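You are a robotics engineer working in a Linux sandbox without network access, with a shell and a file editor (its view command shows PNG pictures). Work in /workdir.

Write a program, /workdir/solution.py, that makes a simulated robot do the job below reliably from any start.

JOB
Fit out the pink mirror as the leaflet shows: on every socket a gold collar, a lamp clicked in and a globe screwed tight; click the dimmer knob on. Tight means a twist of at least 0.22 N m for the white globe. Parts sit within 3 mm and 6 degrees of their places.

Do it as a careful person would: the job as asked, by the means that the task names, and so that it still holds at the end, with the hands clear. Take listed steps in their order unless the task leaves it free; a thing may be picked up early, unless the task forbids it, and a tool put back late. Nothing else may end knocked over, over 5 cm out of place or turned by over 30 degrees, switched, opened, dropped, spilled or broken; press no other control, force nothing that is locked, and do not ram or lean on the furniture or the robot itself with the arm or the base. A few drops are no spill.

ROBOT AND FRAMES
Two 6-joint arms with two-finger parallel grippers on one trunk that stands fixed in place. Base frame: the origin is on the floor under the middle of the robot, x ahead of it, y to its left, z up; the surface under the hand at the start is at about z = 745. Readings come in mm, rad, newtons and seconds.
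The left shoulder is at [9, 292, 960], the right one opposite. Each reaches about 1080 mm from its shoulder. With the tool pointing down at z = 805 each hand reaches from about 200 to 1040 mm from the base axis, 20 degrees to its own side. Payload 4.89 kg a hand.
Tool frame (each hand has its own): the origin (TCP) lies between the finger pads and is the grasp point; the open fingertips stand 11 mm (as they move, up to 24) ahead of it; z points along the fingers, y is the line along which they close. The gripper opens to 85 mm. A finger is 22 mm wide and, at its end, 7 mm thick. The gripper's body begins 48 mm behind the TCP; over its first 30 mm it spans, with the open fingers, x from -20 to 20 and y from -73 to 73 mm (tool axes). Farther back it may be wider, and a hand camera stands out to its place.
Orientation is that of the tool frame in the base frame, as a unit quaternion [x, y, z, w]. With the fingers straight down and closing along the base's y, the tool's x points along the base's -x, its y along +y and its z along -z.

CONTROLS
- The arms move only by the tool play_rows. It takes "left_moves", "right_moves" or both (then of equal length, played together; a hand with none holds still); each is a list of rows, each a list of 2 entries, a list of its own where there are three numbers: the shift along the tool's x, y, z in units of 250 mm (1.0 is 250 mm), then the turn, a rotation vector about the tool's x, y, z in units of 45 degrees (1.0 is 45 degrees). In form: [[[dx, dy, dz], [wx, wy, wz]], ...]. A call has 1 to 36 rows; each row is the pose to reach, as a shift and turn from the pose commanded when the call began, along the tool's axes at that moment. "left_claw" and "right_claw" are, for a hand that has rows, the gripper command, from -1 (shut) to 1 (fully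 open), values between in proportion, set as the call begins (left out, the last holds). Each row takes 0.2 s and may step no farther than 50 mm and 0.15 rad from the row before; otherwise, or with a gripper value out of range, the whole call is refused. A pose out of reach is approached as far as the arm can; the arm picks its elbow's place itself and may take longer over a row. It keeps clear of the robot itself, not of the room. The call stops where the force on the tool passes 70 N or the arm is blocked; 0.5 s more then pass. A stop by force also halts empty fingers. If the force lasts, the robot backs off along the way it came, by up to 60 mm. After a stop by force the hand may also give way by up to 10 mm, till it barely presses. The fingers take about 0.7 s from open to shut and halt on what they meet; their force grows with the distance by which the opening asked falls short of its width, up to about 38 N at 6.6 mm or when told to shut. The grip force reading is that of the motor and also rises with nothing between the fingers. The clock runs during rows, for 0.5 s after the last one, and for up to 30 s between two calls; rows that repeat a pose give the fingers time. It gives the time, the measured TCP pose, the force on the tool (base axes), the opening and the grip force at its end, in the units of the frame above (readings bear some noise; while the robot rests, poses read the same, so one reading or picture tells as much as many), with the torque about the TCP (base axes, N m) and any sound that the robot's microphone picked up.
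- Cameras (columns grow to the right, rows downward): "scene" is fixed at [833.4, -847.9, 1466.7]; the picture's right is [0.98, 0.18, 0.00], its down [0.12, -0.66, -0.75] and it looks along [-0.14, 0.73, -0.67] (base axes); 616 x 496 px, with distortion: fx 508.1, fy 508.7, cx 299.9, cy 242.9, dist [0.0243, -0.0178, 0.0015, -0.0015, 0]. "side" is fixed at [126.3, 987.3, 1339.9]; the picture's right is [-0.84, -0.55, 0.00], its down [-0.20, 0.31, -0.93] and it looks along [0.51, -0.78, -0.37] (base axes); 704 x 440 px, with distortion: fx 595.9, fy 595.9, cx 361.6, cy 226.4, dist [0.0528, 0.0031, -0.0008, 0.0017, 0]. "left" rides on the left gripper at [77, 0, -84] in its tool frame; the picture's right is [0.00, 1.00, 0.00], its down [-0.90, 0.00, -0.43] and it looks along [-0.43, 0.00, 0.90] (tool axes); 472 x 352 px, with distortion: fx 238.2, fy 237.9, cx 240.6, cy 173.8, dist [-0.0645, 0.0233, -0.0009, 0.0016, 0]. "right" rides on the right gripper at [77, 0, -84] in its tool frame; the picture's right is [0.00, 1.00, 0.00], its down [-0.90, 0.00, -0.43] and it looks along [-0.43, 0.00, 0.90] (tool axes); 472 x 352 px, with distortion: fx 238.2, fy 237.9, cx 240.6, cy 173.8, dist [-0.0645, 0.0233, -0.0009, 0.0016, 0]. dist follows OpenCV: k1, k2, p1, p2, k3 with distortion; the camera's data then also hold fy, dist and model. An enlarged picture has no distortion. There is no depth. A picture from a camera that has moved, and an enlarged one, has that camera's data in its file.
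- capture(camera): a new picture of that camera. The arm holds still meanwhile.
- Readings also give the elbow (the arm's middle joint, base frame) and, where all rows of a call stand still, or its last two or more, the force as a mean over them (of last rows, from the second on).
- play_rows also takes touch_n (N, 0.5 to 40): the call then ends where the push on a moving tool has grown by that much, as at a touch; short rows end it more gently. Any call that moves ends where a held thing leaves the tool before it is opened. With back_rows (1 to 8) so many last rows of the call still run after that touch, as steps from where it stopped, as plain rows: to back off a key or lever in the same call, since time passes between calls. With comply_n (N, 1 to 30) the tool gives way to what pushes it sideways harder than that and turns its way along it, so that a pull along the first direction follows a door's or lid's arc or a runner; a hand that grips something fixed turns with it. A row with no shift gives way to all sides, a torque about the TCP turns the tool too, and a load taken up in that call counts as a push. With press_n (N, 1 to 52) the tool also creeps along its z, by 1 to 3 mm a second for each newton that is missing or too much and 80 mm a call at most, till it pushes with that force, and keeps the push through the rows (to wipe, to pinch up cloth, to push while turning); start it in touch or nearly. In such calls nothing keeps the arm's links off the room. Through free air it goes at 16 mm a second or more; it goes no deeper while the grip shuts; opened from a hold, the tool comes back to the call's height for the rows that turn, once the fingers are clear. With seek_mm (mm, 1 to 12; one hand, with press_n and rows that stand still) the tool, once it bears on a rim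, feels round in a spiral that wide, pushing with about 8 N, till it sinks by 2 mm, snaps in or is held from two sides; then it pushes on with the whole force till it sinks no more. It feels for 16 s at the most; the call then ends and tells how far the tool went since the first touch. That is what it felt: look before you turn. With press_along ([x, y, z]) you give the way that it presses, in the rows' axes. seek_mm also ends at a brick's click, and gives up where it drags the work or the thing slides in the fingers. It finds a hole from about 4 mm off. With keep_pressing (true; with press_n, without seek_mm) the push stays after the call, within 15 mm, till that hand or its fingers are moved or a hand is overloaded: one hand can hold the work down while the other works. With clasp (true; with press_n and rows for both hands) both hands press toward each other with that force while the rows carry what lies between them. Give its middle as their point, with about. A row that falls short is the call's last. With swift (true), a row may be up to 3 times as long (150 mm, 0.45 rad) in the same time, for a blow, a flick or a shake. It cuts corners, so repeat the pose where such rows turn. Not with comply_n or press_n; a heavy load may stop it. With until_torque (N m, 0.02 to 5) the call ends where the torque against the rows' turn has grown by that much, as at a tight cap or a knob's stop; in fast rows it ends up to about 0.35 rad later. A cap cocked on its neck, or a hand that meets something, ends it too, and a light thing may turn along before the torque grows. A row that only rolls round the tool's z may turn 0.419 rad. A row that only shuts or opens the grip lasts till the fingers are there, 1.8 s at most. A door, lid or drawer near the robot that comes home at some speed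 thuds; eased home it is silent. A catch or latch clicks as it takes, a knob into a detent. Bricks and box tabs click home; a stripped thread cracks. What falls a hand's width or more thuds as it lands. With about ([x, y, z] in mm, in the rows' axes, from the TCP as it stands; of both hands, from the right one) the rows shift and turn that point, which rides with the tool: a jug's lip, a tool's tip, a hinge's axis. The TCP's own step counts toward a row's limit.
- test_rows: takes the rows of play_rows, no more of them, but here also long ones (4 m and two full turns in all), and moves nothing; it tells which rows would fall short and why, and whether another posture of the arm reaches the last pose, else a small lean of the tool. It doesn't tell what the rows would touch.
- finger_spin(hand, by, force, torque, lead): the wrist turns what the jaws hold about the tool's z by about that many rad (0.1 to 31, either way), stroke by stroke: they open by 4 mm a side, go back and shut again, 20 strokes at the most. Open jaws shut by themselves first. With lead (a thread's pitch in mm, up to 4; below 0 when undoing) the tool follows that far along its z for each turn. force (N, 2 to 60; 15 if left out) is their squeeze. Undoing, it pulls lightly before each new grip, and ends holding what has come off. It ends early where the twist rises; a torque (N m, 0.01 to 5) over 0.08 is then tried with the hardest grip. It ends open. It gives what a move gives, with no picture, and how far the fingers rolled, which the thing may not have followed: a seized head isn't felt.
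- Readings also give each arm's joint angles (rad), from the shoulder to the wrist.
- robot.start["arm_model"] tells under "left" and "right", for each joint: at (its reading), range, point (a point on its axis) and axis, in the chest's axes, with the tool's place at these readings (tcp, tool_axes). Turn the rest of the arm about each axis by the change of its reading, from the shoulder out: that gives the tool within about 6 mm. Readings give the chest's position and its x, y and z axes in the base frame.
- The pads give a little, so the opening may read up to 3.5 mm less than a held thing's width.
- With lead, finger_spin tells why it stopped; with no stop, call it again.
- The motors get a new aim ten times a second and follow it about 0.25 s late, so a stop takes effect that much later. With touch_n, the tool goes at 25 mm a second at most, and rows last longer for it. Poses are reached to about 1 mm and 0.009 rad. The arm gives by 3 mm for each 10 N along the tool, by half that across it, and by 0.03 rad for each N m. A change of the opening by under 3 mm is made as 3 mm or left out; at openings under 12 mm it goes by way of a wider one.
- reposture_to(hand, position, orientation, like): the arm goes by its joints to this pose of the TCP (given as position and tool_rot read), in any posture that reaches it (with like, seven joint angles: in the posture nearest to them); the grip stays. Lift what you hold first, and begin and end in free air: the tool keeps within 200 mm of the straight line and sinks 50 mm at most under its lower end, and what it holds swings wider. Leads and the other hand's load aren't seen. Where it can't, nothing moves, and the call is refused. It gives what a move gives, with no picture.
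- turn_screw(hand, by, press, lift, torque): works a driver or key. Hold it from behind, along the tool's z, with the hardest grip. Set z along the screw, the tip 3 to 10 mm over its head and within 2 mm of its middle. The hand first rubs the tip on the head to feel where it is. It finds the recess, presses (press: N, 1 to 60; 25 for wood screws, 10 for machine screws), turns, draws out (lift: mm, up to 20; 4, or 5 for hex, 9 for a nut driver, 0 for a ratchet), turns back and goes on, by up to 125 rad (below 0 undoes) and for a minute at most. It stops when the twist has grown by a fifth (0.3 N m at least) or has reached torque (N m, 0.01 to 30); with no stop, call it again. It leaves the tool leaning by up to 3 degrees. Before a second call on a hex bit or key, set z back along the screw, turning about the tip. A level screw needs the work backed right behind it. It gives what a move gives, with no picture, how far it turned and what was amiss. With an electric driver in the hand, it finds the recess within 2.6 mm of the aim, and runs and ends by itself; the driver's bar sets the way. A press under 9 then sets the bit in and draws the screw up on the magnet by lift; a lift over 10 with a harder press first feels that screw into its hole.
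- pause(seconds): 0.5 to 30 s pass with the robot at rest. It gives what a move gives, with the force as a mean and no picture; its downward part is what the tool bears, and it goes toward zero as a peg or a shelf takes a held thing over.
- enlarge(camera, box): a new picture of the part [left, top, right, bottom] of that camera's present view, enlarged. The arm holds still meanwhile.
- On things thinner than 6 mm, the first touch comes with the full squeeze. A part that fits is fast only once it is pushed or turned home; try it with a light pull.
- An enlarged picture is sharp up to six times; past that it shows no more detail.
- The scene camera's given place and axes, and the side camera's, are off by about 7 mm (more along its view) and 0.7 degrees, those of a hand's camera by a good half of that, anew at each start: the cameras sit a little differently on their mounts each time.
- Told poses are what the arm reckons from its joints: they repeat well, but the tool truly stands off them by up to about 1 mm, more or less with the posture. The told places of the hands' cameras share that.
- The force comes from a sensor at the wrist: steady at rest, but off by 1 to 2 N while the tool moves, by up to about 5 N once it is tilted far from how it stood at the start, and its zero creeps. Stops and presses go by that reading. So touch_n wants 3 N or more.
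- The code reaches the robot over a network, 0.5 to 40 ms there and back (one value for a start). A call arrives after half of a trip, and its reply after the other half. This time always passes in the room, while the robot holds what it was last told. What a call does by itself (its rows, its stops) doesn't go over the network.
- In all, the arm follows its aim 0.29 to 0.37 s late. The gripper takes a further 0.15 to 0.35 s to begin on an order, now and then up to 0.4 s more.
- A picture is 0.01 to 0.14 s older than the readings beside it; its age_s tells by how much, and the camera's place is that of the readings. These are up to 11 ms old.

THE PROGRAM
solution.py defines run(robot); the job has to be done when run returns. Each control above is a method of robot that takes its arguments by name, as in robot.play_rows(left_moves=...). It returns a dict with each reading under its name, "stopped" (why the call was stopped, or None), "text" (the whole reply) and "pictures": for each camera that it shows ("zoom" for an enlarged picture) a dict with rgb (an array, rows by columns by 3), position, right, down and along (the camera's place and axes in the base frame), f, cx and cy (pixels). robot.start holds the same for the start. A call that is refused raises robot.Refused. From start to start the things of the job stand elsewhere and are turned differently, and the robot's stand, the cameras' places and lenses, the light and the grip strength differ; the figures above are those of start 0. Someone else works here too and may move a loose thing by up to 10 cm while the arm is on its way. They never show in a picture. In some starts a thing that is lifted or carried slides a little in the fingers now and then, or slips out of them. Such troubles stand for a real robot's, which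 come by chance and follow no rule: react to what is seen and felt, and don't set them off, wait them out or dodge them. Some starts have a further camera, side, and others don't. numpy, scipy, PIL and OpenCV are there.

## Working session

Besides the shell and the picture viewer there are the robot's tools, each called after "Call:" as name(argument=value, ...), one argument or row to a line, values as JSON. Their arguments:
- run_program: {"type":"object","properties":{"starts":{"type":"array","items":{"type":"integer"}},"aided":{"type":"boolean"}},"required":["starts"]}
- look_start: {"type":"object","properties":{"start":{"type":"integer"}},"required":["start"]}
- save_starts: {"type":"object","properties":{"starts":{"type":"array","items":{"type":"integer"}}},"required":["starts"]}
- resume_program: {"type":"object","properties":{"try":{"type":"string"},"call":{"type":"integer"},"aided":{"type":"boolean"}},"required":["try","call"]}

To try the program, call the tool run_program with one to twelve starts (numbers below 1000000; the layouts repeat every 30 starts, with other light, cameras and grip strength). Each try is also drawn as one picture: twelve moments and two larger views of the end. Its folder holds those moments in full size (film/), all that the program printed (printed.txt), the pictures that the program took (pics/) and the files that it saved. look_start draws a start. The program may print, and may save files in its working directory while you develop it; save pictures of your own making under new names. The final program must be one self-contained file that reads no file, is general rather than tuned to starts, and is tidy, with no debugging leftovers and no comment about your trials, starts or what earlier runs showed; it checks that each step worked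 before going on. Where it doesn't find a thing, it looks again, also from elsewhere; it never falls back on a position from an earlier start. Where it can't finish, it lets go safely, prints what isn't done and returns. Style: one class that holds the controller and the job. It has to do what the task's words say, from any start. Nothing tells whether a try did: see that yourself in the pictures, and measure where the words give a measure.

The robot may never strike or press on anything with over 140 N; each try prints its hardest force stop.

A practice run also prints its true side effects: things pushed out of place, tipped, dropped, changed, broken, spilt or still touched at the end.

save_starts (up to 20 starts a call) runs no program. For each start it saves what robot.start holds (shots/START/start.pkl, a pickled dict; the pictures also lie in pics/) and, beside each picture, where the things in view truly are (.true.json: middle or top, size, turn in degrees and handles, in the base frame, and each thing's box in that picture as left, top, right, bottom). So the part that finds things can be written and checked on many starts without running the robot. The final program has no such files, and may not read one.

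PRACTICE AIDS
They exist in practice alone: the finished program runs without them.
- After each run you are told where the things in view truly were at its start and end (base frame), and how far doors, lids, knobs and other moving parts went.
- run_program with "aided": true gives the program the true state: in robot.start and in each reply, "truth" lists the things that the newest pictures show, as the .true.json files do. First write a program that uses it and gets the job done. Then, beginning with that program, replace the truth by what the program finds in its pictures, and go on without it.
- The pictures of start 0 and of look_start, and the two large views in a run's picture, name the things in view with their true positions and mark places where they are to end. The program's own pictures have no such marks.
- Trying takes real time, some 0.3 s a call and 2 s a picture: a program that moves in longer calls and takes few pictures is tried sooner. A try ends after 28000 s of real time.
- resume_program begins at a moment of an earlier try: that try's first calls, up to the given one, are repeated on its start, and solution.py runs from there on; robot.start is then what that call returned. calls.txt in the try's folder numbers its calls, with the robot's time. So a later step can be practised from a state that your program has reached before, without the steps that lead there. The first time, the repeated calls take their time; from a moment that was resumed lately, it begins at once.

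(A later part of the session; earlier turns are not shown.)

View /workdir/v/a.png

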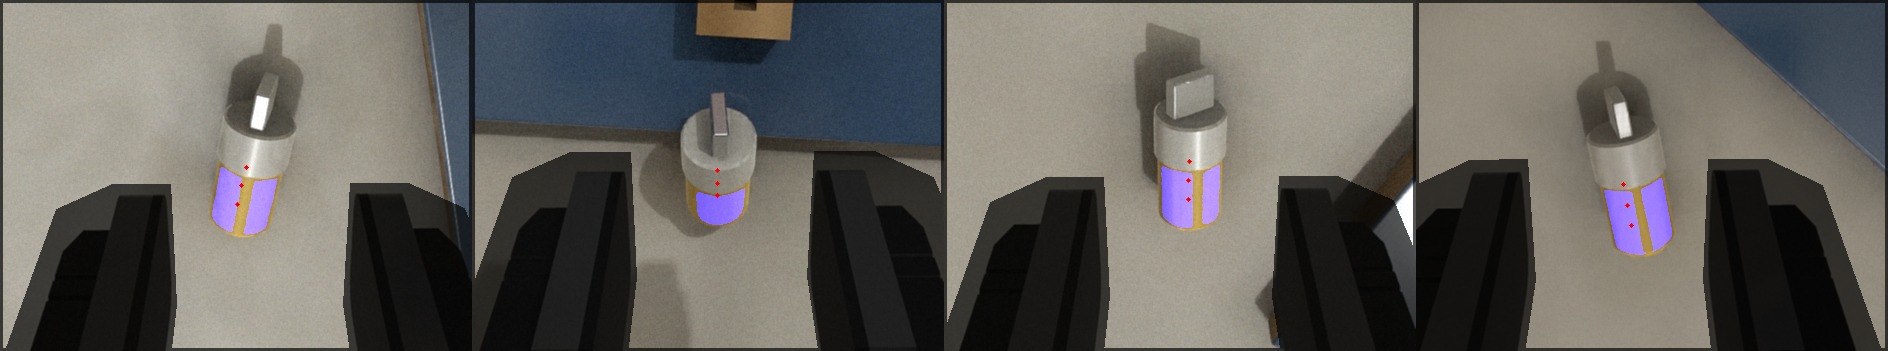

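```bash
cd /workdir; ls; wc -l src/*.py; cat src/a_head.py
```

```text
__pycache__
base_explore.py
build.py
dv.py
ed.py
fix0_left.npy
fix0_right.npy
gb.pkl
lg.sh
mont.py
pics
runs
shots
solution.py
src
st.py
start0
t_all.py
t_det.py
t_det0.py
t_show.py
tr.py
v
x_base.py
x_cal.py
x_exp.py
x_m1.py
x_vis.py
  511 src/a_head.py
  452 src/b_job.py
  523 src/b_work.py
    4 src/c_run.py
   24 src/d_a.py
    2 src/d_full.py
   23 src/d_survey.py
   81 src/dev.py
 1620 total
"""Fit out the pink vanity mirror: six collars, six lamps, six globes, then the knob.

Things are found by fitting their known outlines to pictures from the hand cameras. A part that
stands is picked from above and fitted by the same hand. One that lies is picked by one hand and
passed to the other, which then holds it along its axis. One that is out of reach, or lies
awkwardly, is first set down on a free spot. Lengths are in mm and angles in rad.
"""
from functools import lru_cache
from types import SimpleNamespace as Record

import cv2
import numpy as np
from scipy import ndimage
from scipy.optimize import least_squares
from scipy.spatial.transform import Rotation

HANDS = ("left", "right")
OTHER = {"left": "right", "right": "left"}
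SIDE = {"left": 1.0, "right": -1.0}
UP = np.array([0.0, 0.0, 1.0])

# Heights over the top of the mat.
TABLE, FACE, SOCKET_TOP, TRAVEL = -9.0, 30.0, 50.0, 156.0
# In the mirror's axes: the tops of the six sockets and of the dimmer's shaft.
POSTS = np.array([(x, y, SOCKET_TOP) for x in (78, 0, -78) for y in (115, -115)] + [(-85, 0, 42)])
PLACES = {"collar": range(6), "lamp": range(6), "globe": range(6), "knob": [6]}
# The height of each part's origin when it is just clear of its place, and when it is home.
CLEAR = {"collar": 54.0, "lamp": 61.0, "globe": 82.0, "knob": 46.0}
HOME = {"collar": 30.0, "lamp": 50.0, "globe": 39.3, "knob": 31.0}
PITCH = 2.0  # of the globes' thread
TIGHT = 0.35  # N m, safely over the 0.22 that is asked for
WRIST = 2.85  # how far the wrist is rolled to either side


# ---------------------------------------------------------------- geometry

def unit(v):
    v = np.asarray(v, float)
    return v / np.maximum(np.linalg.norm(v, axis=-1, keepdims=True), 1e-9)


def rot(vector):
    return Rotation.from_rotvec(vector).as_matrix()


def rotvec(matrix):
    return Rotation.from_matrix(matrix).as_rotvec()


def angle(a, b):
    return np.arccos(np.clip(unit(a) @ unit(b), -1, 1))


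def swing(a, b):
    """The shortest rotation vector that takes direction a to direction b."""
    return unit(np.cross(a, b)) * angle(a, b)


def frame(z, x):
    """Axes with this z, and with x as near to the given one as can be."""
    z = unit(z)
    y = unit(np.cross(z, x))
    return np.column_stack([np.cross(y, z), y, z])


def heading(yaw):
    return np.stack([np.cos(yaw), np.sin(yaw), 0 * yaw], -1)


def bearing(v):
    return np.arctan2(v[1], v[0])


def apart(a, b):
    """Distance as seen from above."""
    return np.linalg.norm(np.asarray(a)[..., :2] - np.asarray(b)[..., :2], axis=-1)


def turns(count):
    return np.arange(count) * 2 * np.pi / count


def spin(by):
    return rot(UP * by)


def circle(radius, height, count):
    return heading(turns(count)) * radius + UP * height


def lattice(xs, ys, z=0.0):
    x, y = np.meshgrid(xs, ys, indexing="ij")
    return np.stack([x, y, np.full(x.shape, z)], -1).astype(float)


def placed(pose, local):
    """A point given in the axes of a pose, in the axes that the pose is given in."""
    return pose.p + local @ pose.R.T


def compose(outer, inner):
    return Record(p=placed(outer, inner.p), R=outer.R @ inner.R)


def relative(outer, pose):
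    return Record(p=(pose.p - outer.p) @ outer.R, R=outer.R.T @ pose.R)


def shifted(pose, by):
    return Record(p=pose.p + by, R=pose.R)


def within(points, plate, margin=0.0):
    """Whether the points lie over a rectangular plate (p, R, half sizes)."""
    local = (points - plate.p) @ plate.R
    return (np.abs(local[..., :2]) < plate.half + margin).all(-1)


# ---------------------------------------------------------------- shapes

def rectangle(x0, x1, y0, y1, z):
    corners = [(x0, y0, z), (x1, y0, z), (x1, y1, z), (x0, y1, z)]
    return list(zip(corners, corners[1:] + corners[:1]))


def model(gap, rings=(), drums=(), ball=None, block=None, lines=(), bore=0.0, core=0.0, **facts):
    """A rigid shape round its z axis, with sample points on its edges.

    rings are (height, radius), drums (bottom, top, radius), ball (height, radius), block
    (bottom, top, half length, half width) and lines pairs of end points.
    """
    lines = list(lines)
    if block:
        low, high, a, b = block
        bottom, top = rectangle(-a, a, -b, b, low), rectangle(-a, a, -b, b, high)
        lines += bottom + top + [(u[0], v[0]) for u, v in zip(bottom, top)]
    points, tangents = [], []
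    for height, radius in rings:
        ring = circle(radius, height, int(2 * np.pi * radius / gap))
        points.append(ring)
        tangents.append(unit(np.cross(UP, ring)))
    for start, end in np.array(lines, float):
        count = int(2 * np.linalg.norm(end - start) / gap) + 1
        points.append(start + np.outer((np.arange(count) + 0.5) / count, end - start))
        tangents.append(np.tile(unit(end - start), (count, 1)))
    walls = [(height, radius, side) for low, high, radius in drums
             for height in np.arange(low + gap / 4, high, gap / 2) for side in (1, -1)]
    return Record(points=np.vstack(points), tangents=np.vstack(tangents), drums=drums, ball=ball,
                  walls=np.reshape(walls, (-1, 3)), block=block, bore=bore, core=core, **facts)


def inside(shape, points, slack=0.15):
    x, y, height = np.moveaxis(points, -1, 0)
    radius = np.hypot(x, y)
    hit = np.zeros(height.shape, bool)
    for low, high, outer in shape.drums:
        hit |= ((height > low + slack) & (height < high - slack) & (radius < outer - slack)
                & (radius >= shape.bore))
    if shape.ball:
        hit |= np.hypot(radius, height - shape.ball[0]) < shape.ball[1] - slack
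    if shape.block:
        low, high, a, b = shape.block
        hit |= ((height > low + slack) & (height < high - slack) & (np.abs(x) < a - slack)
                & (np.abs(y) < b - slack))
    return hit


def outline(shape, eyes):
    """Edge points, their tangents and which of them show, for each eye in the shape's axes."""
    height, radius, side = shape.walls.T
    across = np.maximum(np.hypot(eyes[:, :1], eyes[:, 1:2]), radius)
    grazing = heading(np.arctan2(eyes[:, 1:2], eyes[:, :1]) + side * np.arccos(radius / across))
    points = [np.tile(shape.points, (len(eyes), 1, 1)),
              grazing * radius[:, None] + UP * height[:, None]]
    tangents = [np.tile(shape.tangents, (len(eyes), 1, 1)), 0 * grazing + UP]
    if shape.ball:
        centre, radius = UP * shape.ball[0], shape.ball[1]
        sight = eyes[:, None] - centre
        sine = radius / np.linalg.norm(sight, axis=-1, keepdims=True)
        sight = unit(sight)
        u = unit(np.cross(sight, [0.8, 0.55, 0.25]))
        spokes = np.cos(turns(48))[:, None] * u + np.sin(turns(48))[:, None] * np.cross(sight, u)
        points.append(centre + radius * (spokes * np.sqrt(1 - sine ** 2) + sight * sine))
        tangents.append(np.cross(sight, spokes))
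    points = np.concatenate(points, 1)
    steps = np.array([0, 1, 2.5, 5, 8, 12, 18, 26])[:, None]
    sight_lines = points[:, :, None] + unit(eyes[:, None] - points)[:, :, None] * steps
    return points, np.concatenate(tangents, 1), ~inside(shape, sight_lines).any(-1)


# A part's origin is the middle of the face that it sits on. core is the height of the point by
# which it is spotted, spots are points that show its tint, and poses are the ways that it rests
# as (tilt of its axis in degrees, number of headings to try, height of the core). The odd poses
# can only be told from two views.
LAMP_BODY = dict(rings=[(0, 7.5), (10, 7.5), (25.2, 6.8), (27, 5)],
                 drums=[(0, 10, 7.5), (10, 25.2, 6.8)], core=18.0, tint="yellow",
                 spots=np.outer([13, 18, 23], UP))
SHAPES = {
    "collar": model(3.0, rings=[(9, 20.5), (9, 12.7), (0, 20.5)], drums=[(0, 9, 20.5)], bore=11.5,
                    core=6.0, tint="gold", spots=circle(16.5, 9, 10),
                    poses=[(0, 1, 6)], odd_poses=[(20, 8, 7)]),
    "lamp": model(2.0, **LAMP_BODY, poses=[(93, 16, 7), (0, 1, 30)],
                  odd_poses=[(120, 12, 7), (65, 12, 12)]),
    "globe": model(3.0, rings=[(0, 15.3), (0, 11.5)], drums=[(0, 15, 15.3)], ball=(30.5, 22.5),
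                   core=30.5, tint="white", spots=circle(10, 30.5, 6),
                   poses=[(82, 18, 22), (0, 1, 30.5)], odd_poses=[(112, 12, 20), (62, 12, 24)]),
    "knob": model(2.5, rings=[(0, 12.5), (14.8, 12.5), (15.8, 11.5)], drums=[(0, 14.8, 12.5)],
                  core=8.0, tint="black", spots=circle(7, 8, 6),
                  poses=[(0, 1, 8), (28, 12, 9)], odd_poses=[(90, 12, 12.5)]),
    "holder": model(4.0, block=(0, 12, 9, 11), core=10.0, tint="brown",
                    spots=lattice([-7, 7], [-9, 0, 9], 12).reshape(-1, 3), poses=[(0, 4, 10)], odd_poses=[]),
}
# Between the fingers a part lies in shadow, so its tint is not relied on there.
UNTINTED = {kind: Record(**dict(vars(shape), tint=None)) for kind, shape in SHAPES.items()}
BLADED_LAMP = model(2.0, **dict(LAMP_BODY, tint=None), block=(-8, 0, 5, 1.4))
SOCKET = model(1.5, rings=[(0, 9.8), (-1, 10.7)], drums=[(-8, -1, 10.7)],
               lines=2 * rectangle(-1.92, 1.92, -5.4, 5.4, 0), tint="white", spots=circle(7.5, 0, 8))
LAMP_ON_SOCKET = model(2.0, rings=LAMP_BODY["rings"] + [(0, 9.8), (-1, 10.7)],
                       drums=LAMP_BODY["drums"] + [(-8, -1, 10.7)], core=10.0, tint="yellow",
                       spots=LAMP_BODY["spots"])
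SHAFT = model(0.8, rings=[(0, 2), (-1, 3)], drums=[(-11, -1, 3)], tint=None)
GLASS = model(12.0, lines=rectangle(-58, 100, -82, 82, FACE + 2), tint=None)


def skin(shape):
    """Points all over a shape's surface."""
    drums, parts = list(shape.drums), []
    if shape.ball:
        centre, radius = shape.ball
        drums += [(centre + radius * np.cos(a), centre + radius * np.cos(a), radius * np.sin(a))
                  for a in np.arange(0.05, np.pi, 1.2 / radius)]
    for low, high, radius in drums:
        parts += [circle(radius, height, int(6 * radius) + 1) for height in np.arange(low, high + 0.5)]
        parts += [circle(r, height, int(6 * r) + 1) for height in (low, high) if high > low
                  for r in np.arange(shape.bore, radius)]
    if shape.block:
        _, high, a, b = shape.block
        parts.append(lattice(np.arange(-a, a + 0.5), np.arange(-b, b + 0.5), high).reshape(-1, 3))
    return np.vstack(parts)


SKINS = {kind: skin(shape) for kind, shape in SHAPES.items()}
SKINS["lamp"] = np.vstack([SKINS["lamp"]] + [circle(4, -height, 20) for height in range(9)])
STUMP = skin(Record(drums=[(-1, 0, 11)], bore=0, ball=None, block=None))
STANDING = {"collar": 0.1, "lamp": 0.4, "knob": 0.15}  # seen tilts that mean upright
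RADIUS = {"collar": 20.5, "lamp": 7.5, "globe": 22.5, "knob": 12.5, "holder": 10.0}


# ---------------------------------------------------------------- grips

def fingertip(width):
    """How far the fingertips stand ahead of the TCP at this opening."""
    return np.interp(width, [15, 30, 45, 60, 85], [24.3, 23.6, 22.1, 19.0, 10.9])


@lru_cache(maxsize=None)
def hand_outline(width, opening):
    """Points on the side of the hand that leads, as it shuts from an opening to a width."""
    tip, pad = fingertip(width), np.linspace(-11, 11, 7)
    finger = [lattice(pad, np.linspace(width / 2 + 1, opening / 2 + 7.5, 6), tip),
              lattice(pad, opening / 2 + np.array([4, 10.5, 14]), fingertip(opening) - 5),
              lattice([-11, 11], opening / 2 + np.array([0, 7, 14]), tip - 20),
              lattice([-14, 0, 14], opening / 2 + np.array([18, 25, 33]), tip - 40),
              lattice([-20, 0, 20], [0, 20, 40, 60, 73], -48),
              lattice([-58, 60, 80, 105], [0, 24], -60),
              lattice([-60, 0, 60], [0, 60], -150)]
    half = np.vstack([points.reshape(-1, 3) for points in finger])
    return np.vstack([half, half * [1, -1, 1]])


def ways_to_grip(kind, axis):
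    """Every grip worth weighing for a part whose axis points this way.

    A grip's use is "fit" if the part can go onto the mirror as held, "pass" if the other hand can
    take it over along its axis, and "shift" if it only serves to move the part elsewhere. Its
    offset leads from the part's origin to the TCP.
    """
    grips = []

    def add(use, R, point, width, depths, cost):
        lean = np.degrees(angle(R[:, 2], -UP))
        for shallower, depth in enumerate(depths):
            for play, tightness in ((13, 0), (6, 2)):
                grips.append(Record(use=use, R=R, width=width, opening=width + play,
                                    offset=point + R[:, 2] * (depth - fingertip(width)),
                                    cost=cost + 0.06 * lean + 1.5 * shallower + tightness))

    leans = [rot([0, lean, 0]) for lean in np.radians([0, 12, -12, 24, -24, 36, -36])]
    if axis[2] > 0.75:
        width, depths = {"collar": (41, (-1.3, -3, -4.5)), "knob": (25, (-3, -6, -9)),
                         "lamp": (13.5, (-13,)), "globe": (44, (-17.8,))}[kind]
        for direction in heading(turns(24)):
            add("fit", frame(-axis, direction), 0 * axis, width, depths, 0)
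            for lean in leans[:5]:
                R = frame(-UP, direction) @ lean
                if abs(R[:, 1] @ axis) < 0.15 and kind != "lamp":
                    add("shift", R, axis * max(0, -depths[0] - 3), width,
                        [depth + max(0, -depths[0] - 3) for depth in depths], 1)
        return grips
    width, depths, heights, skews = {
        "collar": (41, (8, 4), (4.5,), (0,)), "knob": (25, (10, 6), (-5, 8), (0,)),
        "lamp": (15, (6.2, 4.2, 2.2), (0, 6, 12, 20, 27, -5), (0, 10, -10)),
        "globe": (44, (14, 9, 5), (30.5,), (0, 12, -12, 24, -24, 35, -35))}[kind]
    for skew in skews:
        for way in (-1, 1):
            for lean in leans:
                R = spin(np.radians(skew)) @ frame(-UP, way * axis) @ lean
                spread = np.degrees(angle(R[:, 2], -axis))
                for height in heights:
                    passes = way < 0 and height == heights[0] and 80 < spread < 122 and abs(skew) < 30
                    add("pass" if passes and kind != "collar" else "shift", R, axis * height, width,
                        depths, 0.06 * abs(skew) + 0.08 * abs(spread - 94))
    if kind == "lamp" and abs(axis[2]) < 0.3:
        for way in (-1, 1):
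            R = frame(-UP, way * np.cross(UP, axis))
            for aside in (0, 6, -6):
                add("shift", R, axis * 9.5 + R[:, 0] * aside, 35, depths[:2], 3 + abs(aside) / 6)
    return grips


# ---------------------------------------------------------------- pictures

def place_camera(picture, mount):
    """The camera of a picture, corrected for how it sits on its mount (shift and turn)."""
    u, _, vt = np.linalg.svd(np.column_stack([picture[k] for k in ("right", "down", "along")]))
    return Record(eye=np.asarray(picture["position"]) + u @ vt @ mount[:3],
                  axes=u @ vt @ rot(mount[3:]), focus=picture["f"],
                  centre=np.array([picture["cx"], picture["cy"]]), picture=picture)


def table_colour(picture):
    """The colour of the plain, light surfaces that fill most of a wide picture."""
    rgb = picture["rgb"].reshape(-1, 3) + 1.0
    light = rgb[rgb.sum(1) > np.median(rgb.sum(1))]
    return np.median(light / light[:, 1:2], 0) * np.median(light[:, 1])


def develop(view, white):
    """Add to a view the masks of its tints and its edge field (doubled-angle gradient)."""
    blur = np.interp(view.focus, [400, 1400], [0.9, 1.3])
    rgb = cv2.GaussianBlur((view.picture["rgb"] / white).astype(np.float32), (0, 0), blur)
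    total = rgb.sum(-1) + 0.1
    red, yellow = (rgb[..., 0] - rgb[..., 1]) / total, (rgb[..., 1] - rgb[..., 2]) / total
    grey = (np.abs(red) < 0.04) & (np.abs(yellow) < 0.045)
    view.tints = {name: mask.astype(np.float32) for name, mask in dict(
        gold=(yellow > 0.12) | ((yellow > 0.04) & (total > 3.8)), yellow=yellow > 0.19,
        brown=(yellow > 0.04) & (yellow < 0.15) & (red > 0.03) & (total < 3.8),
        pink=(red > 0.05) & (yellow < 0.03), blue=red + yellow < -0.08,
        white=grey & (total > 1.2), black=(red + yellow > -0.1) & (yellow < 0.05) & (red < 0.04) & (total < 1.7),
    ).items()}
    gx, gy = (cv2.Sobel(np.sqrt(rgb), cv2.CV_32F, *order) for order in ((1, 0), (0, 1)))
    noise = 8 * np.median((gx * gx + gy * gy).sum(-1)) + 0.003
    view.edges = np.dstack([(gx * gx - gy * gy).sum(-1), (2 * gx * gy).sum(-1)]) / noise
    view.size = np.array(rgb.shape[1::-1])
    view.clear = np.pad(np.ones(view.size[::-1] - 6, np.uint8), 3)
    return view


def project(view, points):
    local = (points - view.eye) @ view.axes
    return local[..., :2] / np.maximum(local[..., 2:], 1.0) * view.focus + view.centre


def sample(image, pixels, kind=cv2.INTER_LINEAR):
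    grid = pixels.reshape(len(pixels), -1, 2).astype(np.float32)
    return cv2.remap(image, grid, None, kind).reshape(pixels.shape[:-1] + image.shape[2:])


def shows(view, points):
    """Whether the points lie in the picture and not behind a finger."""
    return sample(view.clear, project(view, points), cv2.INTER_NEAREST) > 0


def mask_finger(view, tool, width, side):
    """Rule out the part of a view that a finger covers."""
    corners = placed(tool, np.array([(x, side * (width / 2 + y), fingertip(width) + z) for x in (-11.5, 11.5)
                                     for y, z in ((-0.7, 0.5), (8, 0.5), (15, -6), (-0.7, -50), (15, -50))]))
    if ((corners - view.eye) @ view.axes[:, 2] > 20).all():
        cv2.fillConvexPoly(view.clear, cv2.convexHull(project(view, corners).astype(np.int32)), 0)


def edge_evidence(view, pixels, along, kind=cv2.INTER_LINEAR):
    """0 to 1: how clearly an edge runs through the pixels in the direction along."""
    field = sample(view.edges, pixels, kind)
    x, y = np.moveaxis(unit(along), -1, 0)
    energy = 2 * (field[..., 0] * (y * y - x * x) - field[..., 1] * 2 * x * y)
    energy = np.maximum(energy - np.hypot(field[..., 0], field[..., 1]), 0)
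    return energy / (energy + 1)


def roundness(view, centres, radius):
    """How much of the outline of a ball at each centre the picture shows."""
    sight = unit(centres - view.eye)[:, :, None]
    u = unit(np.cross(sight, [1, 0, 0]))
    spokes = np.cos(turns(20))[:, None] * u + np.sin(turns(20))[:, None] * np.cross(sight, u)
    rim = centres[:, :, None] + spokes * radius
    along = project(view, rim + np.cross(sight, spokes)) - project(view, rim)
    return np.max([edge_evidence(view, project(view, rim + spokes * slack), along)
                   for slack in (-1.2, 0, 1.2)], 0).mean(-1)


FLAT = (0.02, 0.02, 1e4, 1e7, 1e7, 2)  # a hold that keeps a thing level and at its height


def fit(shape, views, p, R, reaches, hold=(0.02, 0.02, 0.02, 2, 2, 2)):
    """Pull guessed poses onto the pictures' edges and return the best, with its quality (0 to 1).

    reaches are the search widths of the rounds; hold is how stiffly each guess keeps its place
    along and about x, y and z.
    """
    p, R = np.reshape(p, (-1, 3)), np.reshape(R, (-1, 3, 3))
    moved = np.zeros((len(p), 6))
    for reach in reaches:
        pixel = min(np.linalg.norm(p[0] - view.eye) / view.focus for view in views)
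        reach = max(reach, 2 * pixel)
        steps = np.linspace(-reach, reach, 2 * int(np.clip(reach / pixel, 7, 20)) + 1)
        jacobian, peaks, seen = [], [], []
        for view in views:
            local, tangent, visible = outline(shape, np.einsum("bij,bi->bj", R, view.eye - p))
            arm, tangent = local @ R.transpose(0, 2, 1), tangent @ R.transpose(0, 2, 1)
            points = arm + p[:, None]
            normal = unit(np.cross(tangent, points - view.eye))
            pixels = project(view, points)[:, :, None]
            along = project(view, points + tangent)[:, :, None] - pixels
            across = project(view, points + normal)[:, :, None] - pixels
            evidence = edge_evidence(view, pixels + across * steps[:, None], along, cv2.INTER_CUBIC)
            middle = evidence[..., 1:-1]
            crest = (middle >= evidence[..., :-2]) & (middle > evidence[..., 2:])
            seen.append(visible & shows(view, points))
            peaks.append(middle * crest * seen[-1][..., None])
            jacobian.append(np.concatenate([normal, np.cross(arm, normal)], -1))
        jacobian, peaks, seen = (np.concatenate(each, 1) for each in (jacobian, peaks, seen))
        change = np.zeros((len(p), 6, 1))
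        for width in (0.6, 0.45, 0.35, 0.3):
            pull = peaks * np.exp(-0.5 * ((steps[1:-1] - jacobian @ change) / (width * reach)) ** 2)
            target = (pull @ steps[1:-1] / (pull.sum(-1) + 1e-6))[..., None]
            weighted = (jacobian * pull.max(-1, keepdims=True)).transpose(0, 2, 1)
            change = np.linalg.solve(weighted @ jacobian + np.diag(hold),
                                     weighted @ target - (moved * hold)[..., None])
        moved = moved + change[..., 0]
        p, R = p + change[:, :3, 0], rot(change[:, 3:, 0]) @ R
        quality = pull.max(-1).sum(1) / np.maximum(seen.sum(1), 20)
        tint = np.ones(len(p))
        if shape.tint:
            spots = p[:, None] + shape.spots @ R.transpose(0, 2, 1)
            tint = mosaic(views, spots, shape.tint).mean(1)
        quality = quality * np.minimum(1, 0.2 + tint)
        best = np.argsort(-(quality - 0.25) * seen.sum(1))[:len(p) // 3 + 1]
        p, R, moved, quality = p[best], R[best], moved[best], quality[best]
    return Record(p=p[0], R=R[0], quality=quality[0])


def closure(shape, views, pose):
    """How well the weaker sides of a fitted outline show, from 0 to 1."""
    sums, counts = np.zeros(8), np.zeros(8)
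    for view in views:
        local, tangent, visible = (each[0] for each in outline(shape, (view.eye - pose.p)[None] @ pose.R))
        points, tangent = placed(pose, local), tangent @ pose.R.T
        pixels, keep = project(view, points), visible & shows(view, points)
        along = project(view, points + tangent) - pixels
        evidence = np.max([edge_evidence(view, pixels + unit(along[:, ::-1] * [1, -1]) * slack, along)
                           for slack in (-1, 0, 1)], 0)
        sectors = (bearing((pixels - project(view, placed(pose, UP * shape.core))).T) * 4 / np.pi % 8).astype(int)
        sums += np.bincount(sectors[keep], evidence[keep], 8)
        counts += np.bincount(sectors[keep], minlength=8)
    return np.sort(sums / np.maximum(counts, 1))[1:5].mean()


def scatter(pose, shifts, rotations=((0, 0, 0),)):
    """Guesses round a pose: every shift with every turn."""
    return (np.repeat(pose.p + np.reshape(shifts, (-1, 3)), len(rotations), 0),
            np.tile(rot(rotations) @ pose.R, (np.size(shifts) // 3, 1, 1)))


def square(half, count):
    return lattice(*[np.linspace(-half, half, count)] * 2)


def mosaic(views, ground, tint):
    """The share of the views in which each point of the ground has this tint."""
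    return (sum(sample(view.tints[tint], project(view, ground)) * shows(view, ground) for view in views)
            / np.maximum(sum(shows(view, ground) for view in views), 1)).astype(np.float32)


def guesses(shape, poses, locate):
    """Guesses for these ways to rest; locate gives the core's place from its height."""
    places, axes = [], []
    for tilt, count, height in poses:
        for yaw in turns(count) / (2 if shape.block else 1):
            axes.append(spin(yaw) @ rot([0, np.radians(tilt), 0]))
            places.append(locate(height) - axes[-1][:, 2] * shape.core)
    return np.array(places), np.array(axes)


def spot(kind, view, ground, step):
    """Points of a lattice over the ground at which a thing of this kind seems to lie."""
    shape = SHAPES[kind]
    points = ground + UP * shape.poses[0][2]
    tint = mosaic([view], points, shape.tint)
    radius = apart(lattice(*[np.arange(-12, 13) * step] * 2), UP)
    inner, outer, needed = {"collar": (12, 20, 0.55), "lamp": (0, 5.5, 0.6), "globe": (0, 16, 0.8),
                            "knob": (0, 10, 0.8), "holder": (0, 9, 0.55)}[kind]
    patch = (radius >= inner) & (radius <= outer)
    response = cv2.filter2D(tint, -1, patch / patch.sum(), borderType=cv2.BORDER_CONSTANT)
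    likely = response > needed
    if kind == "globe":
        response = roundness(view, points, shape.ball[1])
        likely &= response > 0.3
    response = ndimage.gaussian_filter(response, 0.6 if kind == "globe" else 1.5)
    peaks = likely & (response == ndimage.maximum_filter(response, int(1.6 * outer / step) | 1))
    return points[peaks][np.argsort(-response[peaks])]
```

```bash
cd /workdir; cat src/b_job.py
```

```text
class MirrorFitter:
    """Drives both arms through the job. A step that goes wrong raises RuntimeError."""

    def __init__(self, robot):
        self.robot = robot
        self.now = dict(robot.start)
        self.arms = {hand: self.read_arm(hand) for hand in HANDS}
        self.aim = {hand: self.pose(hand) for hand in HANDS}
        self.held = {hand: None for hand in HANDS}
        self.level = 745.0 - TABLE
        self.mat = self.mirror = None
        self.things = []
        self.fitted = {kind: set() for kind in PLACES}
        self.slack_globes = set()
        self.searches = self.mishaps = self.pulls = 0

    # ------------------------------------------------------------ arms

    def read_arm(self, hand):
        """The arm's joints in the base frame, and its camera's place and lens."""
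        told, picture = self.now["arm_model"][hand], self.now["pictures"][hand]
        chest = Record(p=np.array(self.now["chest position"]), R=np.array(self.now["chest axes"]).T)
        camera = place_camera(picture, np.zeros(6))
        return Record(rest=np.array(told["at"]), limits=np.array(told["range"]),
                      pivots=placed(chest, np.array(told["point"])),
                      axes=np.array(told["axis"]) @ chest.R.T,
                      tool=compose(chest, Record(p=np.array(told["tcp"]),
                                                 R=np.array(told["tool_axes"]).T)),
                      camera=relative(self.pose(hand), Record(p=camera.eye, R=camera.axes)),
                      sense=np.sign(np.dot(told["axis"][6], told["tool_axes"][2])),
                      lens=camera, mount=np.zeros(6), white=table_colour(picture))

    def call(self, control, **arguments):
        reply = getattr(self.robot, control)(**arguments)
        self.now.update(reply)
        return reply

    def pose(self, hand):
        return Record(p=np.array(self.now[hand + "_position"], float),
                      R=Rotation.from_quat(self.now[hand + "_tool_rot"]).as_matrix())

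    def width(self, hand):
        return self.now[hand + "_width"]

    def outward(self, hand, point):
        """The level direction from the arm's foot to a point."""
        return unit((point - self.arms[hand].pivots[0]) * [1, 1, 0])

    def joints(self, hand, p, R):
        """The joint angles for a pose of the TCP, or None if it lies out of reach."""
        arm = self.arms[hand]
        change = np.zeros(7)
        change[0] = arm.axes[0, 2] * (bearing(p - arm.pivots[0]) - bearing(arm.tool.p - arm.pivots[0]))
        for _ in range(25):
            link, axes, pivots = Record(p=np.zeros(3), R=np.eye(3)), [], []
            for axis, pivot, turn in zip(arm.axes, arm.pivots, rot(arm.axes * change[:, None])):
                axes.append(link.R @ axis)
                pivots.append(placed(link, pivot))
                link = compose(link, Record(p=pivot - turn @ pivot, R=turn))
            tool, axes = compose(link, arm.tool), np.array(axes[:6])
            error = np.r_[(p - tool.p) / 300, R[:, 2] - tool.R[:, 2]]
            if np.linalg.norm(error) < 2e-3:
                q = arm.rest + change
                roll = rotvec(tool.R.T @ R)[2] * arm.sense
                q[6] = (q[6] + roll + np.pi) % (2 * np.pi) - np.pi
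                room = np.minimum(q - arm.limits[:, 0], arm.limits[:, 1] - q)
                return q if q[3] > 0.17 and room.min() >= 0 and room[6] > 0.06 else None
            jacobian = np.hstack([np.cross(axes, tool.p - pivots[:6]) / 300, np.cross(axes, tool.R[:, 2])])
            step = np.linalg.solve(jacobian @ jacobian.T + 1e-3 * np.eye(6), jacobian @ error)
            change[:6] += step / max(1, 2 * np.abs(step).max())
        return None

    def reaches(self, hand, p, R):
        return self.joints(hand, p, R) is not None

    def nearest(self, hand, p, R):
        """This pose, drawn toward the arm's foot as far as its reach demands."""
        for back in (0, 4, 8, 14, 20, 26, 33, 42, 60, 90, 130, 180):
            if self.reaches(hand, p - self.outward(hand, p) * back, R):
                return Record(p=p - self.outward(hand, p) * back, R=R)
        return Record(p=p, R=R)

    def downward(self, hand, point, yaw=0.0):
        """Fingers down, with the camera toward the arm's foot or turned from there by yaw."""
        return frame(-UP, -spin(yaw) @ self.outward(hand, point))

    def play(self, hand, poses, opening=None, **options):
        """Send the tool through these poses, one row each, and return the last reply."""
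        if opening is not None:
            options[hand + "_claw"] = float(np.clip(opening / 42.5 - 1, -1, 1))
        while poses:
            rows, turned, last = [], 0.0, self.aim[hand]
            for pose in poses[:36]:
                turned += np.linalg.norm(rotvec(last.R.T @ pose.R))
                if turned > 3.05:
                    break
                row, last = relative(self.aim[hand], pose), pose
                rows.append([(row.p / 250).tolist(), (rotvec(row.R) * 4 / np.pi).tolist()])
            reply = self.call("play_rows", **{hand + "_moves": rows}, **options)
            poses, self.aim[hand] = poses[len(rows):], last
            if reply["stopped"]:
                self.aim[hand] = self.pose(hand)
                break
        return reply

    def move(self, hand, *goals, opening=None, rest=0):
        """Go through free air in straight legs, rolling the way that the wrist allows."""
        off = relative(self.aim[hand], self.pose(hand))
        if np.linalg.norm(off.p) > 3 or np.linalg.norm(rotvec(off.R)) > 0.02:
            self.aim[hand] = self.pose(hand)
        last, wrist, poses = self.aim[hand], self.now[hand + "_joint angles"][6], []
        sense = self.arms[hand].sense
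        for goal in goals:
            tilt = swing(last.R[:, 2], goal.R[:, 2])
            roll = rotvec((rot(tilt) @ last.R).T @ goal.R)[2]
            q = self.joints(hand, goal.p, goal.R)
            if q is not None:
                roll += 2 * np.pi * round((sense * (q[6] - wrist) - roll) / (2 * np.pi))
                wrist = q[6]
            count = int(max(np.linalg.norm(goal.p - last.p) / 48,
                            np.hypot(roll, np.linalg.norm(tilt)) / 0.145)) + 1
            poses += [Record(p=last.p + (goal.p - last.p) * u, R=rot(tilt * u) @ last.R @ spin(roll * u))
                      for u in np.arange(1, count + 1) / count]
            last = goal
        reply = self.play(hand, poses + poses[-1:] * rest, opening)
        if reply["stopped"]:
            raise RuntimeError(f"the {hand} hand was stopped: {reply['stopped']}")
        if np.linalg.norm(self.pose(hand).p - last.p) > 15:
            raise RuntimeError(f"the {hand} hand fell short of its goal")

    def settle(self, hand, *goals):
        """Go to a pose, then take out the error that the arm is left with if that is large."""
        self.move(hand, *goals, rest=2)
        error = relative(self.pose(hand), goals[-1])
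        if np.linalg.norm(error.p[:2]) > 0.9 or np.linalg.norm(rotvec(error.R)) > 0.015:
            self.play(hand, [compose(self.aim[hand], error)] * 2)

    def slide(self, hand, shift, step=15.0, **options):
        """Shift the tool in a straight line, in rows of at most this step."""
        count, start = int(np.linalg.norm(shift) / step) + 1, self.aim[hand]
        return self.play(hand, [Record(p=start.p + shift * k / count, R=start.R)
                                for k in range(1, count + 1)], **options)

    def feel(self, hand, shift, step=2.0):
        """Shift the tool gently until it touches something, and tell whether it did."""
        return bool(self.slide(hand, shift, step, touch_n=5)["stopped"])

    def set_grip(self, hand, opening):
        self.play(hand, [self.aim[hand]], opening)

    def route(self, hand, goal):
        """Way points to a pose: up, across clear of the leaflet, and down."""
        here, height = self.aim[hand], self.level + TRAVEL
        ends = [shifted(end, UP * max(0, height - end.p[2])) for end in (here, goal)]
        camera_path = np.linspace(ends[0].p, ends[1].p, 12) + UP * 60
        if self.mat and self.in_leaflet(camera_path, 115).any():
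            ends[1:1] = [shifted(end, -self.mat.R[:, 0] * max(0, relative(self.mat, end).p[0] - self.mat.half[0]))
                         for end in ends]
        points, last = [], here
        for end in [self.nearest(hand, end.p, end.R) for end in ends]:
            if np.linalg.norm(end.p - last.p) > 1 and np.linalg.norm(end.p - goal.p) > 1:
                points.append(end)
            last = end
        return points + [goal]

    def park(self, hand):
        spot_ = np.array([380.0, 500 * SIDE[hand], self.level + TRAVEL + 50])
        if apart(self.aim[hand].p, spot_) > 20:
            self.move(hand, *self.route(hand, Record(p=spot_, R=self.downward(hand, spot_))))

    def travel(self, hand, goal, opening=None, rest=0):
        """Take one hand to a pose, with the other one out of its way."""
        self.park(OTHER[hand])
        self.move(hand, *self.route(hand, goal), opening=opening, rest=rest)

    # ------------------------------------------------------------ looking

    def look(self, hand, point=None, half=None):
        """A view from the hand's camera of half mm to either side of a point, or of everything."""
        arm = self.arms[hand]
        size = np.array(arm.lens.picture["rgb"].shape[1::-1])
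        box = np.r_[0, 0, size]
        if point is not None:
            camera = compose(self.pose(hand), arm.camera)
            local = (point - camera.p) @ camera.R
            span = size / size[0] * np.clip(half * arm.lens.focus / local[2], size[0] / 12, size[0] / 2)
            middle = np.clip(local[:2] / local[2] * arm.lens.focus + arm.lens.centre, span, size - span)
            box = np.r_[middle - span, middle + span]
        picture = self.robot.enlarge(camera=hand, box=[int(round(edge)) for edge in box])["pictures"]["zoom"]
        view = develop(place_camera(picture, arm.mount), arm.white)
        other = self.pose(OTHER[hand])
        mask_finger(view, other, self.width(OTHER[hand]), np.sign((view.eye - other.p) @ other.R[:, 1]))
        for side in (1, -1):
            mask_finger(view, self.pose(hand), self.width(hand), side)
        return view

    def look_down(self, hand, point, height, half, yaw=0.0, aside=0.0):
        """Bring the camera to a height over a point and view it."""
        R = self.downward(hand, point, yaw)
        eye = point + UP * height + R[:, 0] * 0.21 * height + R[:, 1] * aside
        self.travel(hand, self.nearest(hand, eye - R @ self.arms[hand].camera.p, R),
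                    None if self.held[hand] else 85, rest=2)
        return self.look(hand, point, half)

    def variation(self):
        """A turn that changes with each mishap, so that a second look differs from the first."""
        return (0.0, 0.5, -0.5)[self.mishaps % 3]

    def hand_for(self, point):
        return "left" if point[1] > 0 else "right"

    def floor(self, points, margin=0.0):
        """The height of the table, the mat or the mirror's face under the points."""
        return self.level + np.where(within(points, self.mirror, margin), FACE,
                                     np.where(within(points, self.mat, margin), 0, TABLE))

    def in_leaflet(self, points, margin=0.0):
        """Whether the points lie in or behind the leaflet that leans at the back of the mat."""
        local = (points - self.mat.p) @ self.mat.R
        depth = local[..., 0] - self.mat.half[0] - 8 + margin
        return (((depth > 0.5 * (local[..., 2] - TABLE)) & (np.abs(local[..., 1]) < 208 + margin))
                | (depth > 190))

    def find_mat(self, views):
        step = 2.0
        ground = lattice(np.arange(250, 1150, step), np.arange(-750, 750, step), self.level)
        blue = ndimage.binary_opening(mosaic(views, ground, "blue") > 0.4, iterations=2)
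        labels, count = ndimage.label(blue)
        sizes = np.bincount(labels[blue], minlength=count + 1)
        if sizes.sum() * step ** 2 < 40000:
            raise RuntimeError("the mat is not in view")
        points = ground[sizes[labels] > 0.15 * sizes.max()][:, :2].astype(np.float32)
        centre, sides, degrees = cv2.minAreaRect(points)
        yaw = np.radians(degrees) + (np.pi / 2 if sides[0] > sides[1] else 0)
        self.mat = Record(p=np.r_[centre, self.level], R=spin((yaw + np.pi / 2) % np.pi - np.pi / 2),
                          half=np.sort(sides) / 2 + step / 2)

    def find_mirror(self, views):
        """Match the pink frame over the whole mat, then fit the edge of the glass."""
        step, half = 4.0, np.array([112.5, 145.0])
        ground = self.mat.p + lattice(np.arange(-440, 360, step), np.arange(-480, 480, step), FACE)
        pink = mosaic(views, ground, "pink") * ~self.in_leaflet(ground - UP * FACE)
        patch, best = square(50 * step, 101), (0, None)
        for yaw in turns(90):
            R = spin(yaw)
            band = (within(patch, Record(p=0 * UP, R=R, half=half))
                    & ~within(patch, Record(p=R[:, 0] * 21, R=R, half=np.array([81, 84]))))
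            near = within(patch, Record(p=0 * UP, R=R, half=half + 25))
            match = cv2.matchTemplate(pink, (1.7 * band - 0.7 * near).astype(np.float32), cv2.TM_CCORR)
            row, column = np.unravel_index(match.argmax(), match.shape)
            if match.max() / band.sum() > best[0]:
                best = match.max() / band.sum(), Record(p=ground[row + 50, column + 50] - UP * FACE, R=R)
        if best[0] < 0.35:
            raise RuntimeError("the mirror is not in view")
        glass = fit(GLASS, views, *scatter(best[1], square(7, 3), np.outer([-0.04, 0, 0.04], UP)),
                    (8, 4, 2), FLAT)
        self.mirror = Record(p=glass.p, R=glass.R, half=half)

    def relocate_mirror(self, hand):
        self.find_mirror([self.look_down(hand, self.mirror.p + UP * FACE, 300, 300, aside=aside)
                          for aside in (-50, 50)])

    def post(self, place):
        return Record(p=placed(self.mirror, POSTS[place]), R=self.mirror.R)

    def get_bearings(self):
        """Find the mat and the mirror from high over the front of the table."""
        for x, lean in ((430, 0.26), (520, 0.1), (380, 0.4)):
            views = []
            for hand in HANDS:
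                R = frame([np.sin(lean), 0, -np.cos(lean)], [-1, 0, 0])
                self.move(hand, Record(p=np.array([x, 230 * SIDE[hand], self.level + 330]), R=R), opening=85)
            for hand in HANDS:
                self.arms[hand].white = table_colour(self.look(hand).picture)
                views.append(self.look(hand))
            try:
                self.find_mat(views)
                self.find_mirror(views)
                return views
            except RuntimeError as trouble:
                print(f"Looking again: {trouble}")
        raise RuntimeError("the mirror was not found")

    def touch_level(self, hand, place):
        """Learn the mat's height, as this arm reckons it, by a touch on the top of a socket."""
        top = self.post(place).p
        self.travel(hand, Record(p=top + UP * (fingertip(0) + 18), R=self.downward(hand, top)), 0)
        touched = self.feel(hand, -UP * 32, 3)
        level = self.pose(hand).p[2] - fingertip(0) - SOCKET_TOP
        self.move(hand, shifted(self.aim[hand], UP * 30))
        if not touched or abs(level - self.level) > 8:
            raise RuntimeError("the socket was not felt where it was seen")
        self.level = self.mat.p[2] = self.mirror.p[2] = level

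    def adjust_camera(self, hand, views, doubt):
        """Find the camera's mount and the mirror's place that best explain views of sockets."""
        arm, sightings = self.arms[hand], []
        for place, view in views:
            vars(view).update(vars(place_camera(view.picture, arm.mount)))
            seen = fit(SOCKET, [view], *scatter(self.post(place), square(doubt, 7)),
                       (doubt / 3, doubt / 6, doubt / 12), FLAT)
            if seen.quality > 0.25:
                sightings.append((place, view.picture, project(view, seen.p)))
        if len(sightings) < 7:
            raise RuntimeError("too few sockets were seen")

        def misses(x):
            mirror, errors = Record(p=self.mirror.p + np.r_[x[6:8], 0], R=spin(x[8]) @ self.mirror.R), []
            for place, picture, pixel in sightings:
                view, top = place_camera(picture, x[:6]), placed(mirror, POSTS[place])
                errors.append((project(view, top) - pixel) * np.linalg.norm(top - view.eye) / view.focus)
            return np.r_[np.ravel(errors), x[:3] / 30, x[3:6] * 15]

        found = least_squares(misses, np.r_[arm.mount, 0, 0, 0], loss="soft_l1", f_scale=0.3,
                              x_scale=[1, 1, 1, 0.005, 0.005, 0.005, 1, 1, 0.005])
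        if np.median(np.abs(found.fun)) > 0.5:
            raise RuntimeError("the views of the sockets disagree")
        arm.mount = found.x[:6]
        self.mirror.p = self.mirror.p + np.r_[found.x[6:8], 0]
        self.mirror.R = spin(found.x[8]) @ self.mirror.R

    def calibrate(self, hand):
        """Work out how the camera sits on its mount from views of the sockets at several turns."""
        arm, views = self.arms[hand], []
        places = sorted(range(6), key=lambda place: apart(self.post(place).p, arm.pivots[0]))[:4]
        middle = np.mean([self.post(place).p for place in places[:2]], 0)
        for yaw, height in ((-1.7, 190), (0, 280), (0, 190), (1.7, 190)):
            R = self.downward(hand, middle, yaw + self.variation())
            self.travel(hand, self.nearest(hand, middle + UP * (height - 84) - R[:, 0] * 10, R), 85, rest=3)
            camera = compose(self.pose(hand), arm.camera)
            for place in places:
                local = relative(camera, self.post(place)).p
                if abs(local[0]) < 0.8 * local[2] and -0.6 < local[1] / local[2] < 0.3:
                    views.append((place, self.look(hand, self.post(place).p, 35)))
        self.adjust_camera(hand, views, 12)
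        self.touch_level(hand, places[0])
        self.adjust_camera(hand, views, 4)

    def prepare(self):
        """Find the mirror, calibrate both cameras on it and list the loose things."""
        views = self.get_bearings()
        for hand, view in zip(HANDS, views):
            self.calibrate(hand)
            vars(view).update(vars(place_camera(view.picture, self.arms[hand].mount)))
        self.find_mat(views)
        for hand, centre in self.patches():
            self.scan(hand, centre)

    def recognise(self, kind, views, eye, point):
        """The pose that best suits a thing of this kind, seen from an eye in line with a point."""
        shape, floor, reaches = SHAPES[kind], self.floor(point), (5, 3, 1.5, 0.8)

        def on_sight_line(height):
            return eye + (point - eye) * (floor + height - eye[2]) / (point - eye)[2]

        if kind == "holder" or len(views) == 1:
            hold = FLAT if kind == "holder" else (0.02, 0.02, 1, 2e4, 2e4, 2)
            thing = fit(shape, views, *guesses(shape, shape.poses, on_sight_line), reaches, hold)
        else:
            poses = shape.poses + shape.odd_poses
            first = fit(shape, views, *guesses(shape, poses, on_sight_line), reaches)
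            core = placed(first, UP * shape.core)
            if kind == "globe":
                stands = core[2] > self.floor(core, 10) + 26.5
                poses = [pose for pose in poses if (pose[0] == 0) == stands]
            thing = fit(shape, views, *guesses(shape, poses, lambda height: core), reaches[1:])
            if kind != "globe" and first.quality > thing.quality + 0.03:
                thing = first
            if len(poses) == 1 or angle(thing.R[:, 2], UP) < STANDING.get(kind, 0):
                thing.p, thing.R = placed(thing, UP * shape.core) - UP * shape.core, np.eye(3)
        thing.kind, thing.core, thing.failures = kind, placed(thing, UP * shape.core), 0
        return thing

    def take_stock(self, views, centre, half):
        """Bring the list of loose things up to date from some views, and return what they show."""
        step, found = 2.0, []
        ground = centre * [1, 1, 0] + lattice(*[np.arange(-half, half, step)] * 2)
        ground[..., 2] = ndimage.gaussian_filter(self.floor(ground), 4)
        for kind in SHAPES:
            tried = []
            for view in views:
                for point in spot(kind, view, ground, step):
                    if self.in_leaflet(point, 5) or any(apart(point, old) < 0.7 * RADIUS[kind] for old in tried):
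                        continue
                    tried.append(point)
                    thing = self.recognise(kind, views, view.eye, point)
                    if (thing.quality > 0.3 and closure(SHAPES[kind], views, thing) > 0.55
                            and self.lies_loose(thing, views)):
                        found.append(thing)
        kept = []
        for thing in sorted(found, key=lambda thing: -thing.quality):
            if not any(self.overlap(thing, other) for other in kept):
                kept.append(thing)
        seen = list(kept)
        for old in self.things:
            same = [thing for thing in seen if self.overlap(thing, old)]
            for thing in same:
                thing.failures = max(thing.failures, old.failures)
            in_view = all(shows(view, old.core + circle(30, 0, 6)).all() for view in views)
            if not same and (old.kind == "holder" or not in_view):
                kept.append(old)
        self.things = kept
        return seen

    def lies_loose(self, thing, views):
        """Whether a find is well in view and rests where a loose thing can."""
        rim = thing.core + circle(RADIUS[thing.kind], 0, 6)
        on_post = any(apart(thing.core, self.post(place).p) < 8 for place in self.fitted.get(thing.kind, ()))
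        lowest = (thing.p + SKINS[thing.kind][::7] @ thing.R.T)[:, 2].min() - self.floor(thing.core, 20)
        return (any(shows(view, rim).all() for view in views) and not on_post and -50 < lowest < 28
                and thing.core[2] > self.level + TABLE - 3 and not self.in_leaflet(thing.core, 5))

    def overlap(self, a, b):
        if {a.kind, b.kind} == {"lamp", "holder"}:
            return False
        return any(apart(one.core, point) < RADIUS[other.kind] + 2 for one, other in ((a, b), (b, a))
                   for point in (other.core, (other.core + other.p) / 2, other.p))

    def patches(self, shift=0.0):
        """The hands and the middles of the patches in which the table is looked over."""
        back = self.mat.half[0] + shift
        return [(hand, placed(self.mat, np.array([back + x, SIDE[hand] * (y + 1.5 * shift), 0])))
                for hand in HANDS[::-1] for y, xs in ((160, (-390, -190, 0)), (460, (0, -190, -390)))
                for x in xs]

    def scan(self, hand, centre, yaw=0.0):
        self.take_stock([self.look_down(hand, centre, 330, 200, yaw)], centre, 260)

    def loose(self, kind):
        return [thing for thing in self.things if thing.kind == kind]

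    def vacant(self, kind):
        """The places that still lack this kind of part."""
        return [place for place in PLACES[kind] if place not in self.fitted[kind]]

    def search(self, kind, near):
        """Look the table over, outward from a point, until enough parts of a kind are known."""
        self.searches += 1
        shift, yaw = ((0, 0.0), (-95, 0.7), (45, -0.7))[self.searches % 3]
        patches = sorted(self.patches(shift), key=lambda patch: apart(patch[1], near))
        for hand, centre in [(self.hand_for(near), np.r_[near[:2], self.level])] + patches:
            self.scan(hand, centre, yaw)
            if sum(thing.failures < 3 for thing in self.loose(kind)) >= len(self.vacant(kind)):
                return

    def close_up(self, hand, point):
        """The things round a spot, as measured in two near views."""
        point = np.r_[point[:2], self.floor(point)]
        views = [self.look_down(hand, point, 245, 105, self.variation(), aside) for aside in (-45, 45)]
        return self.take_stock(views, point, 120)
```

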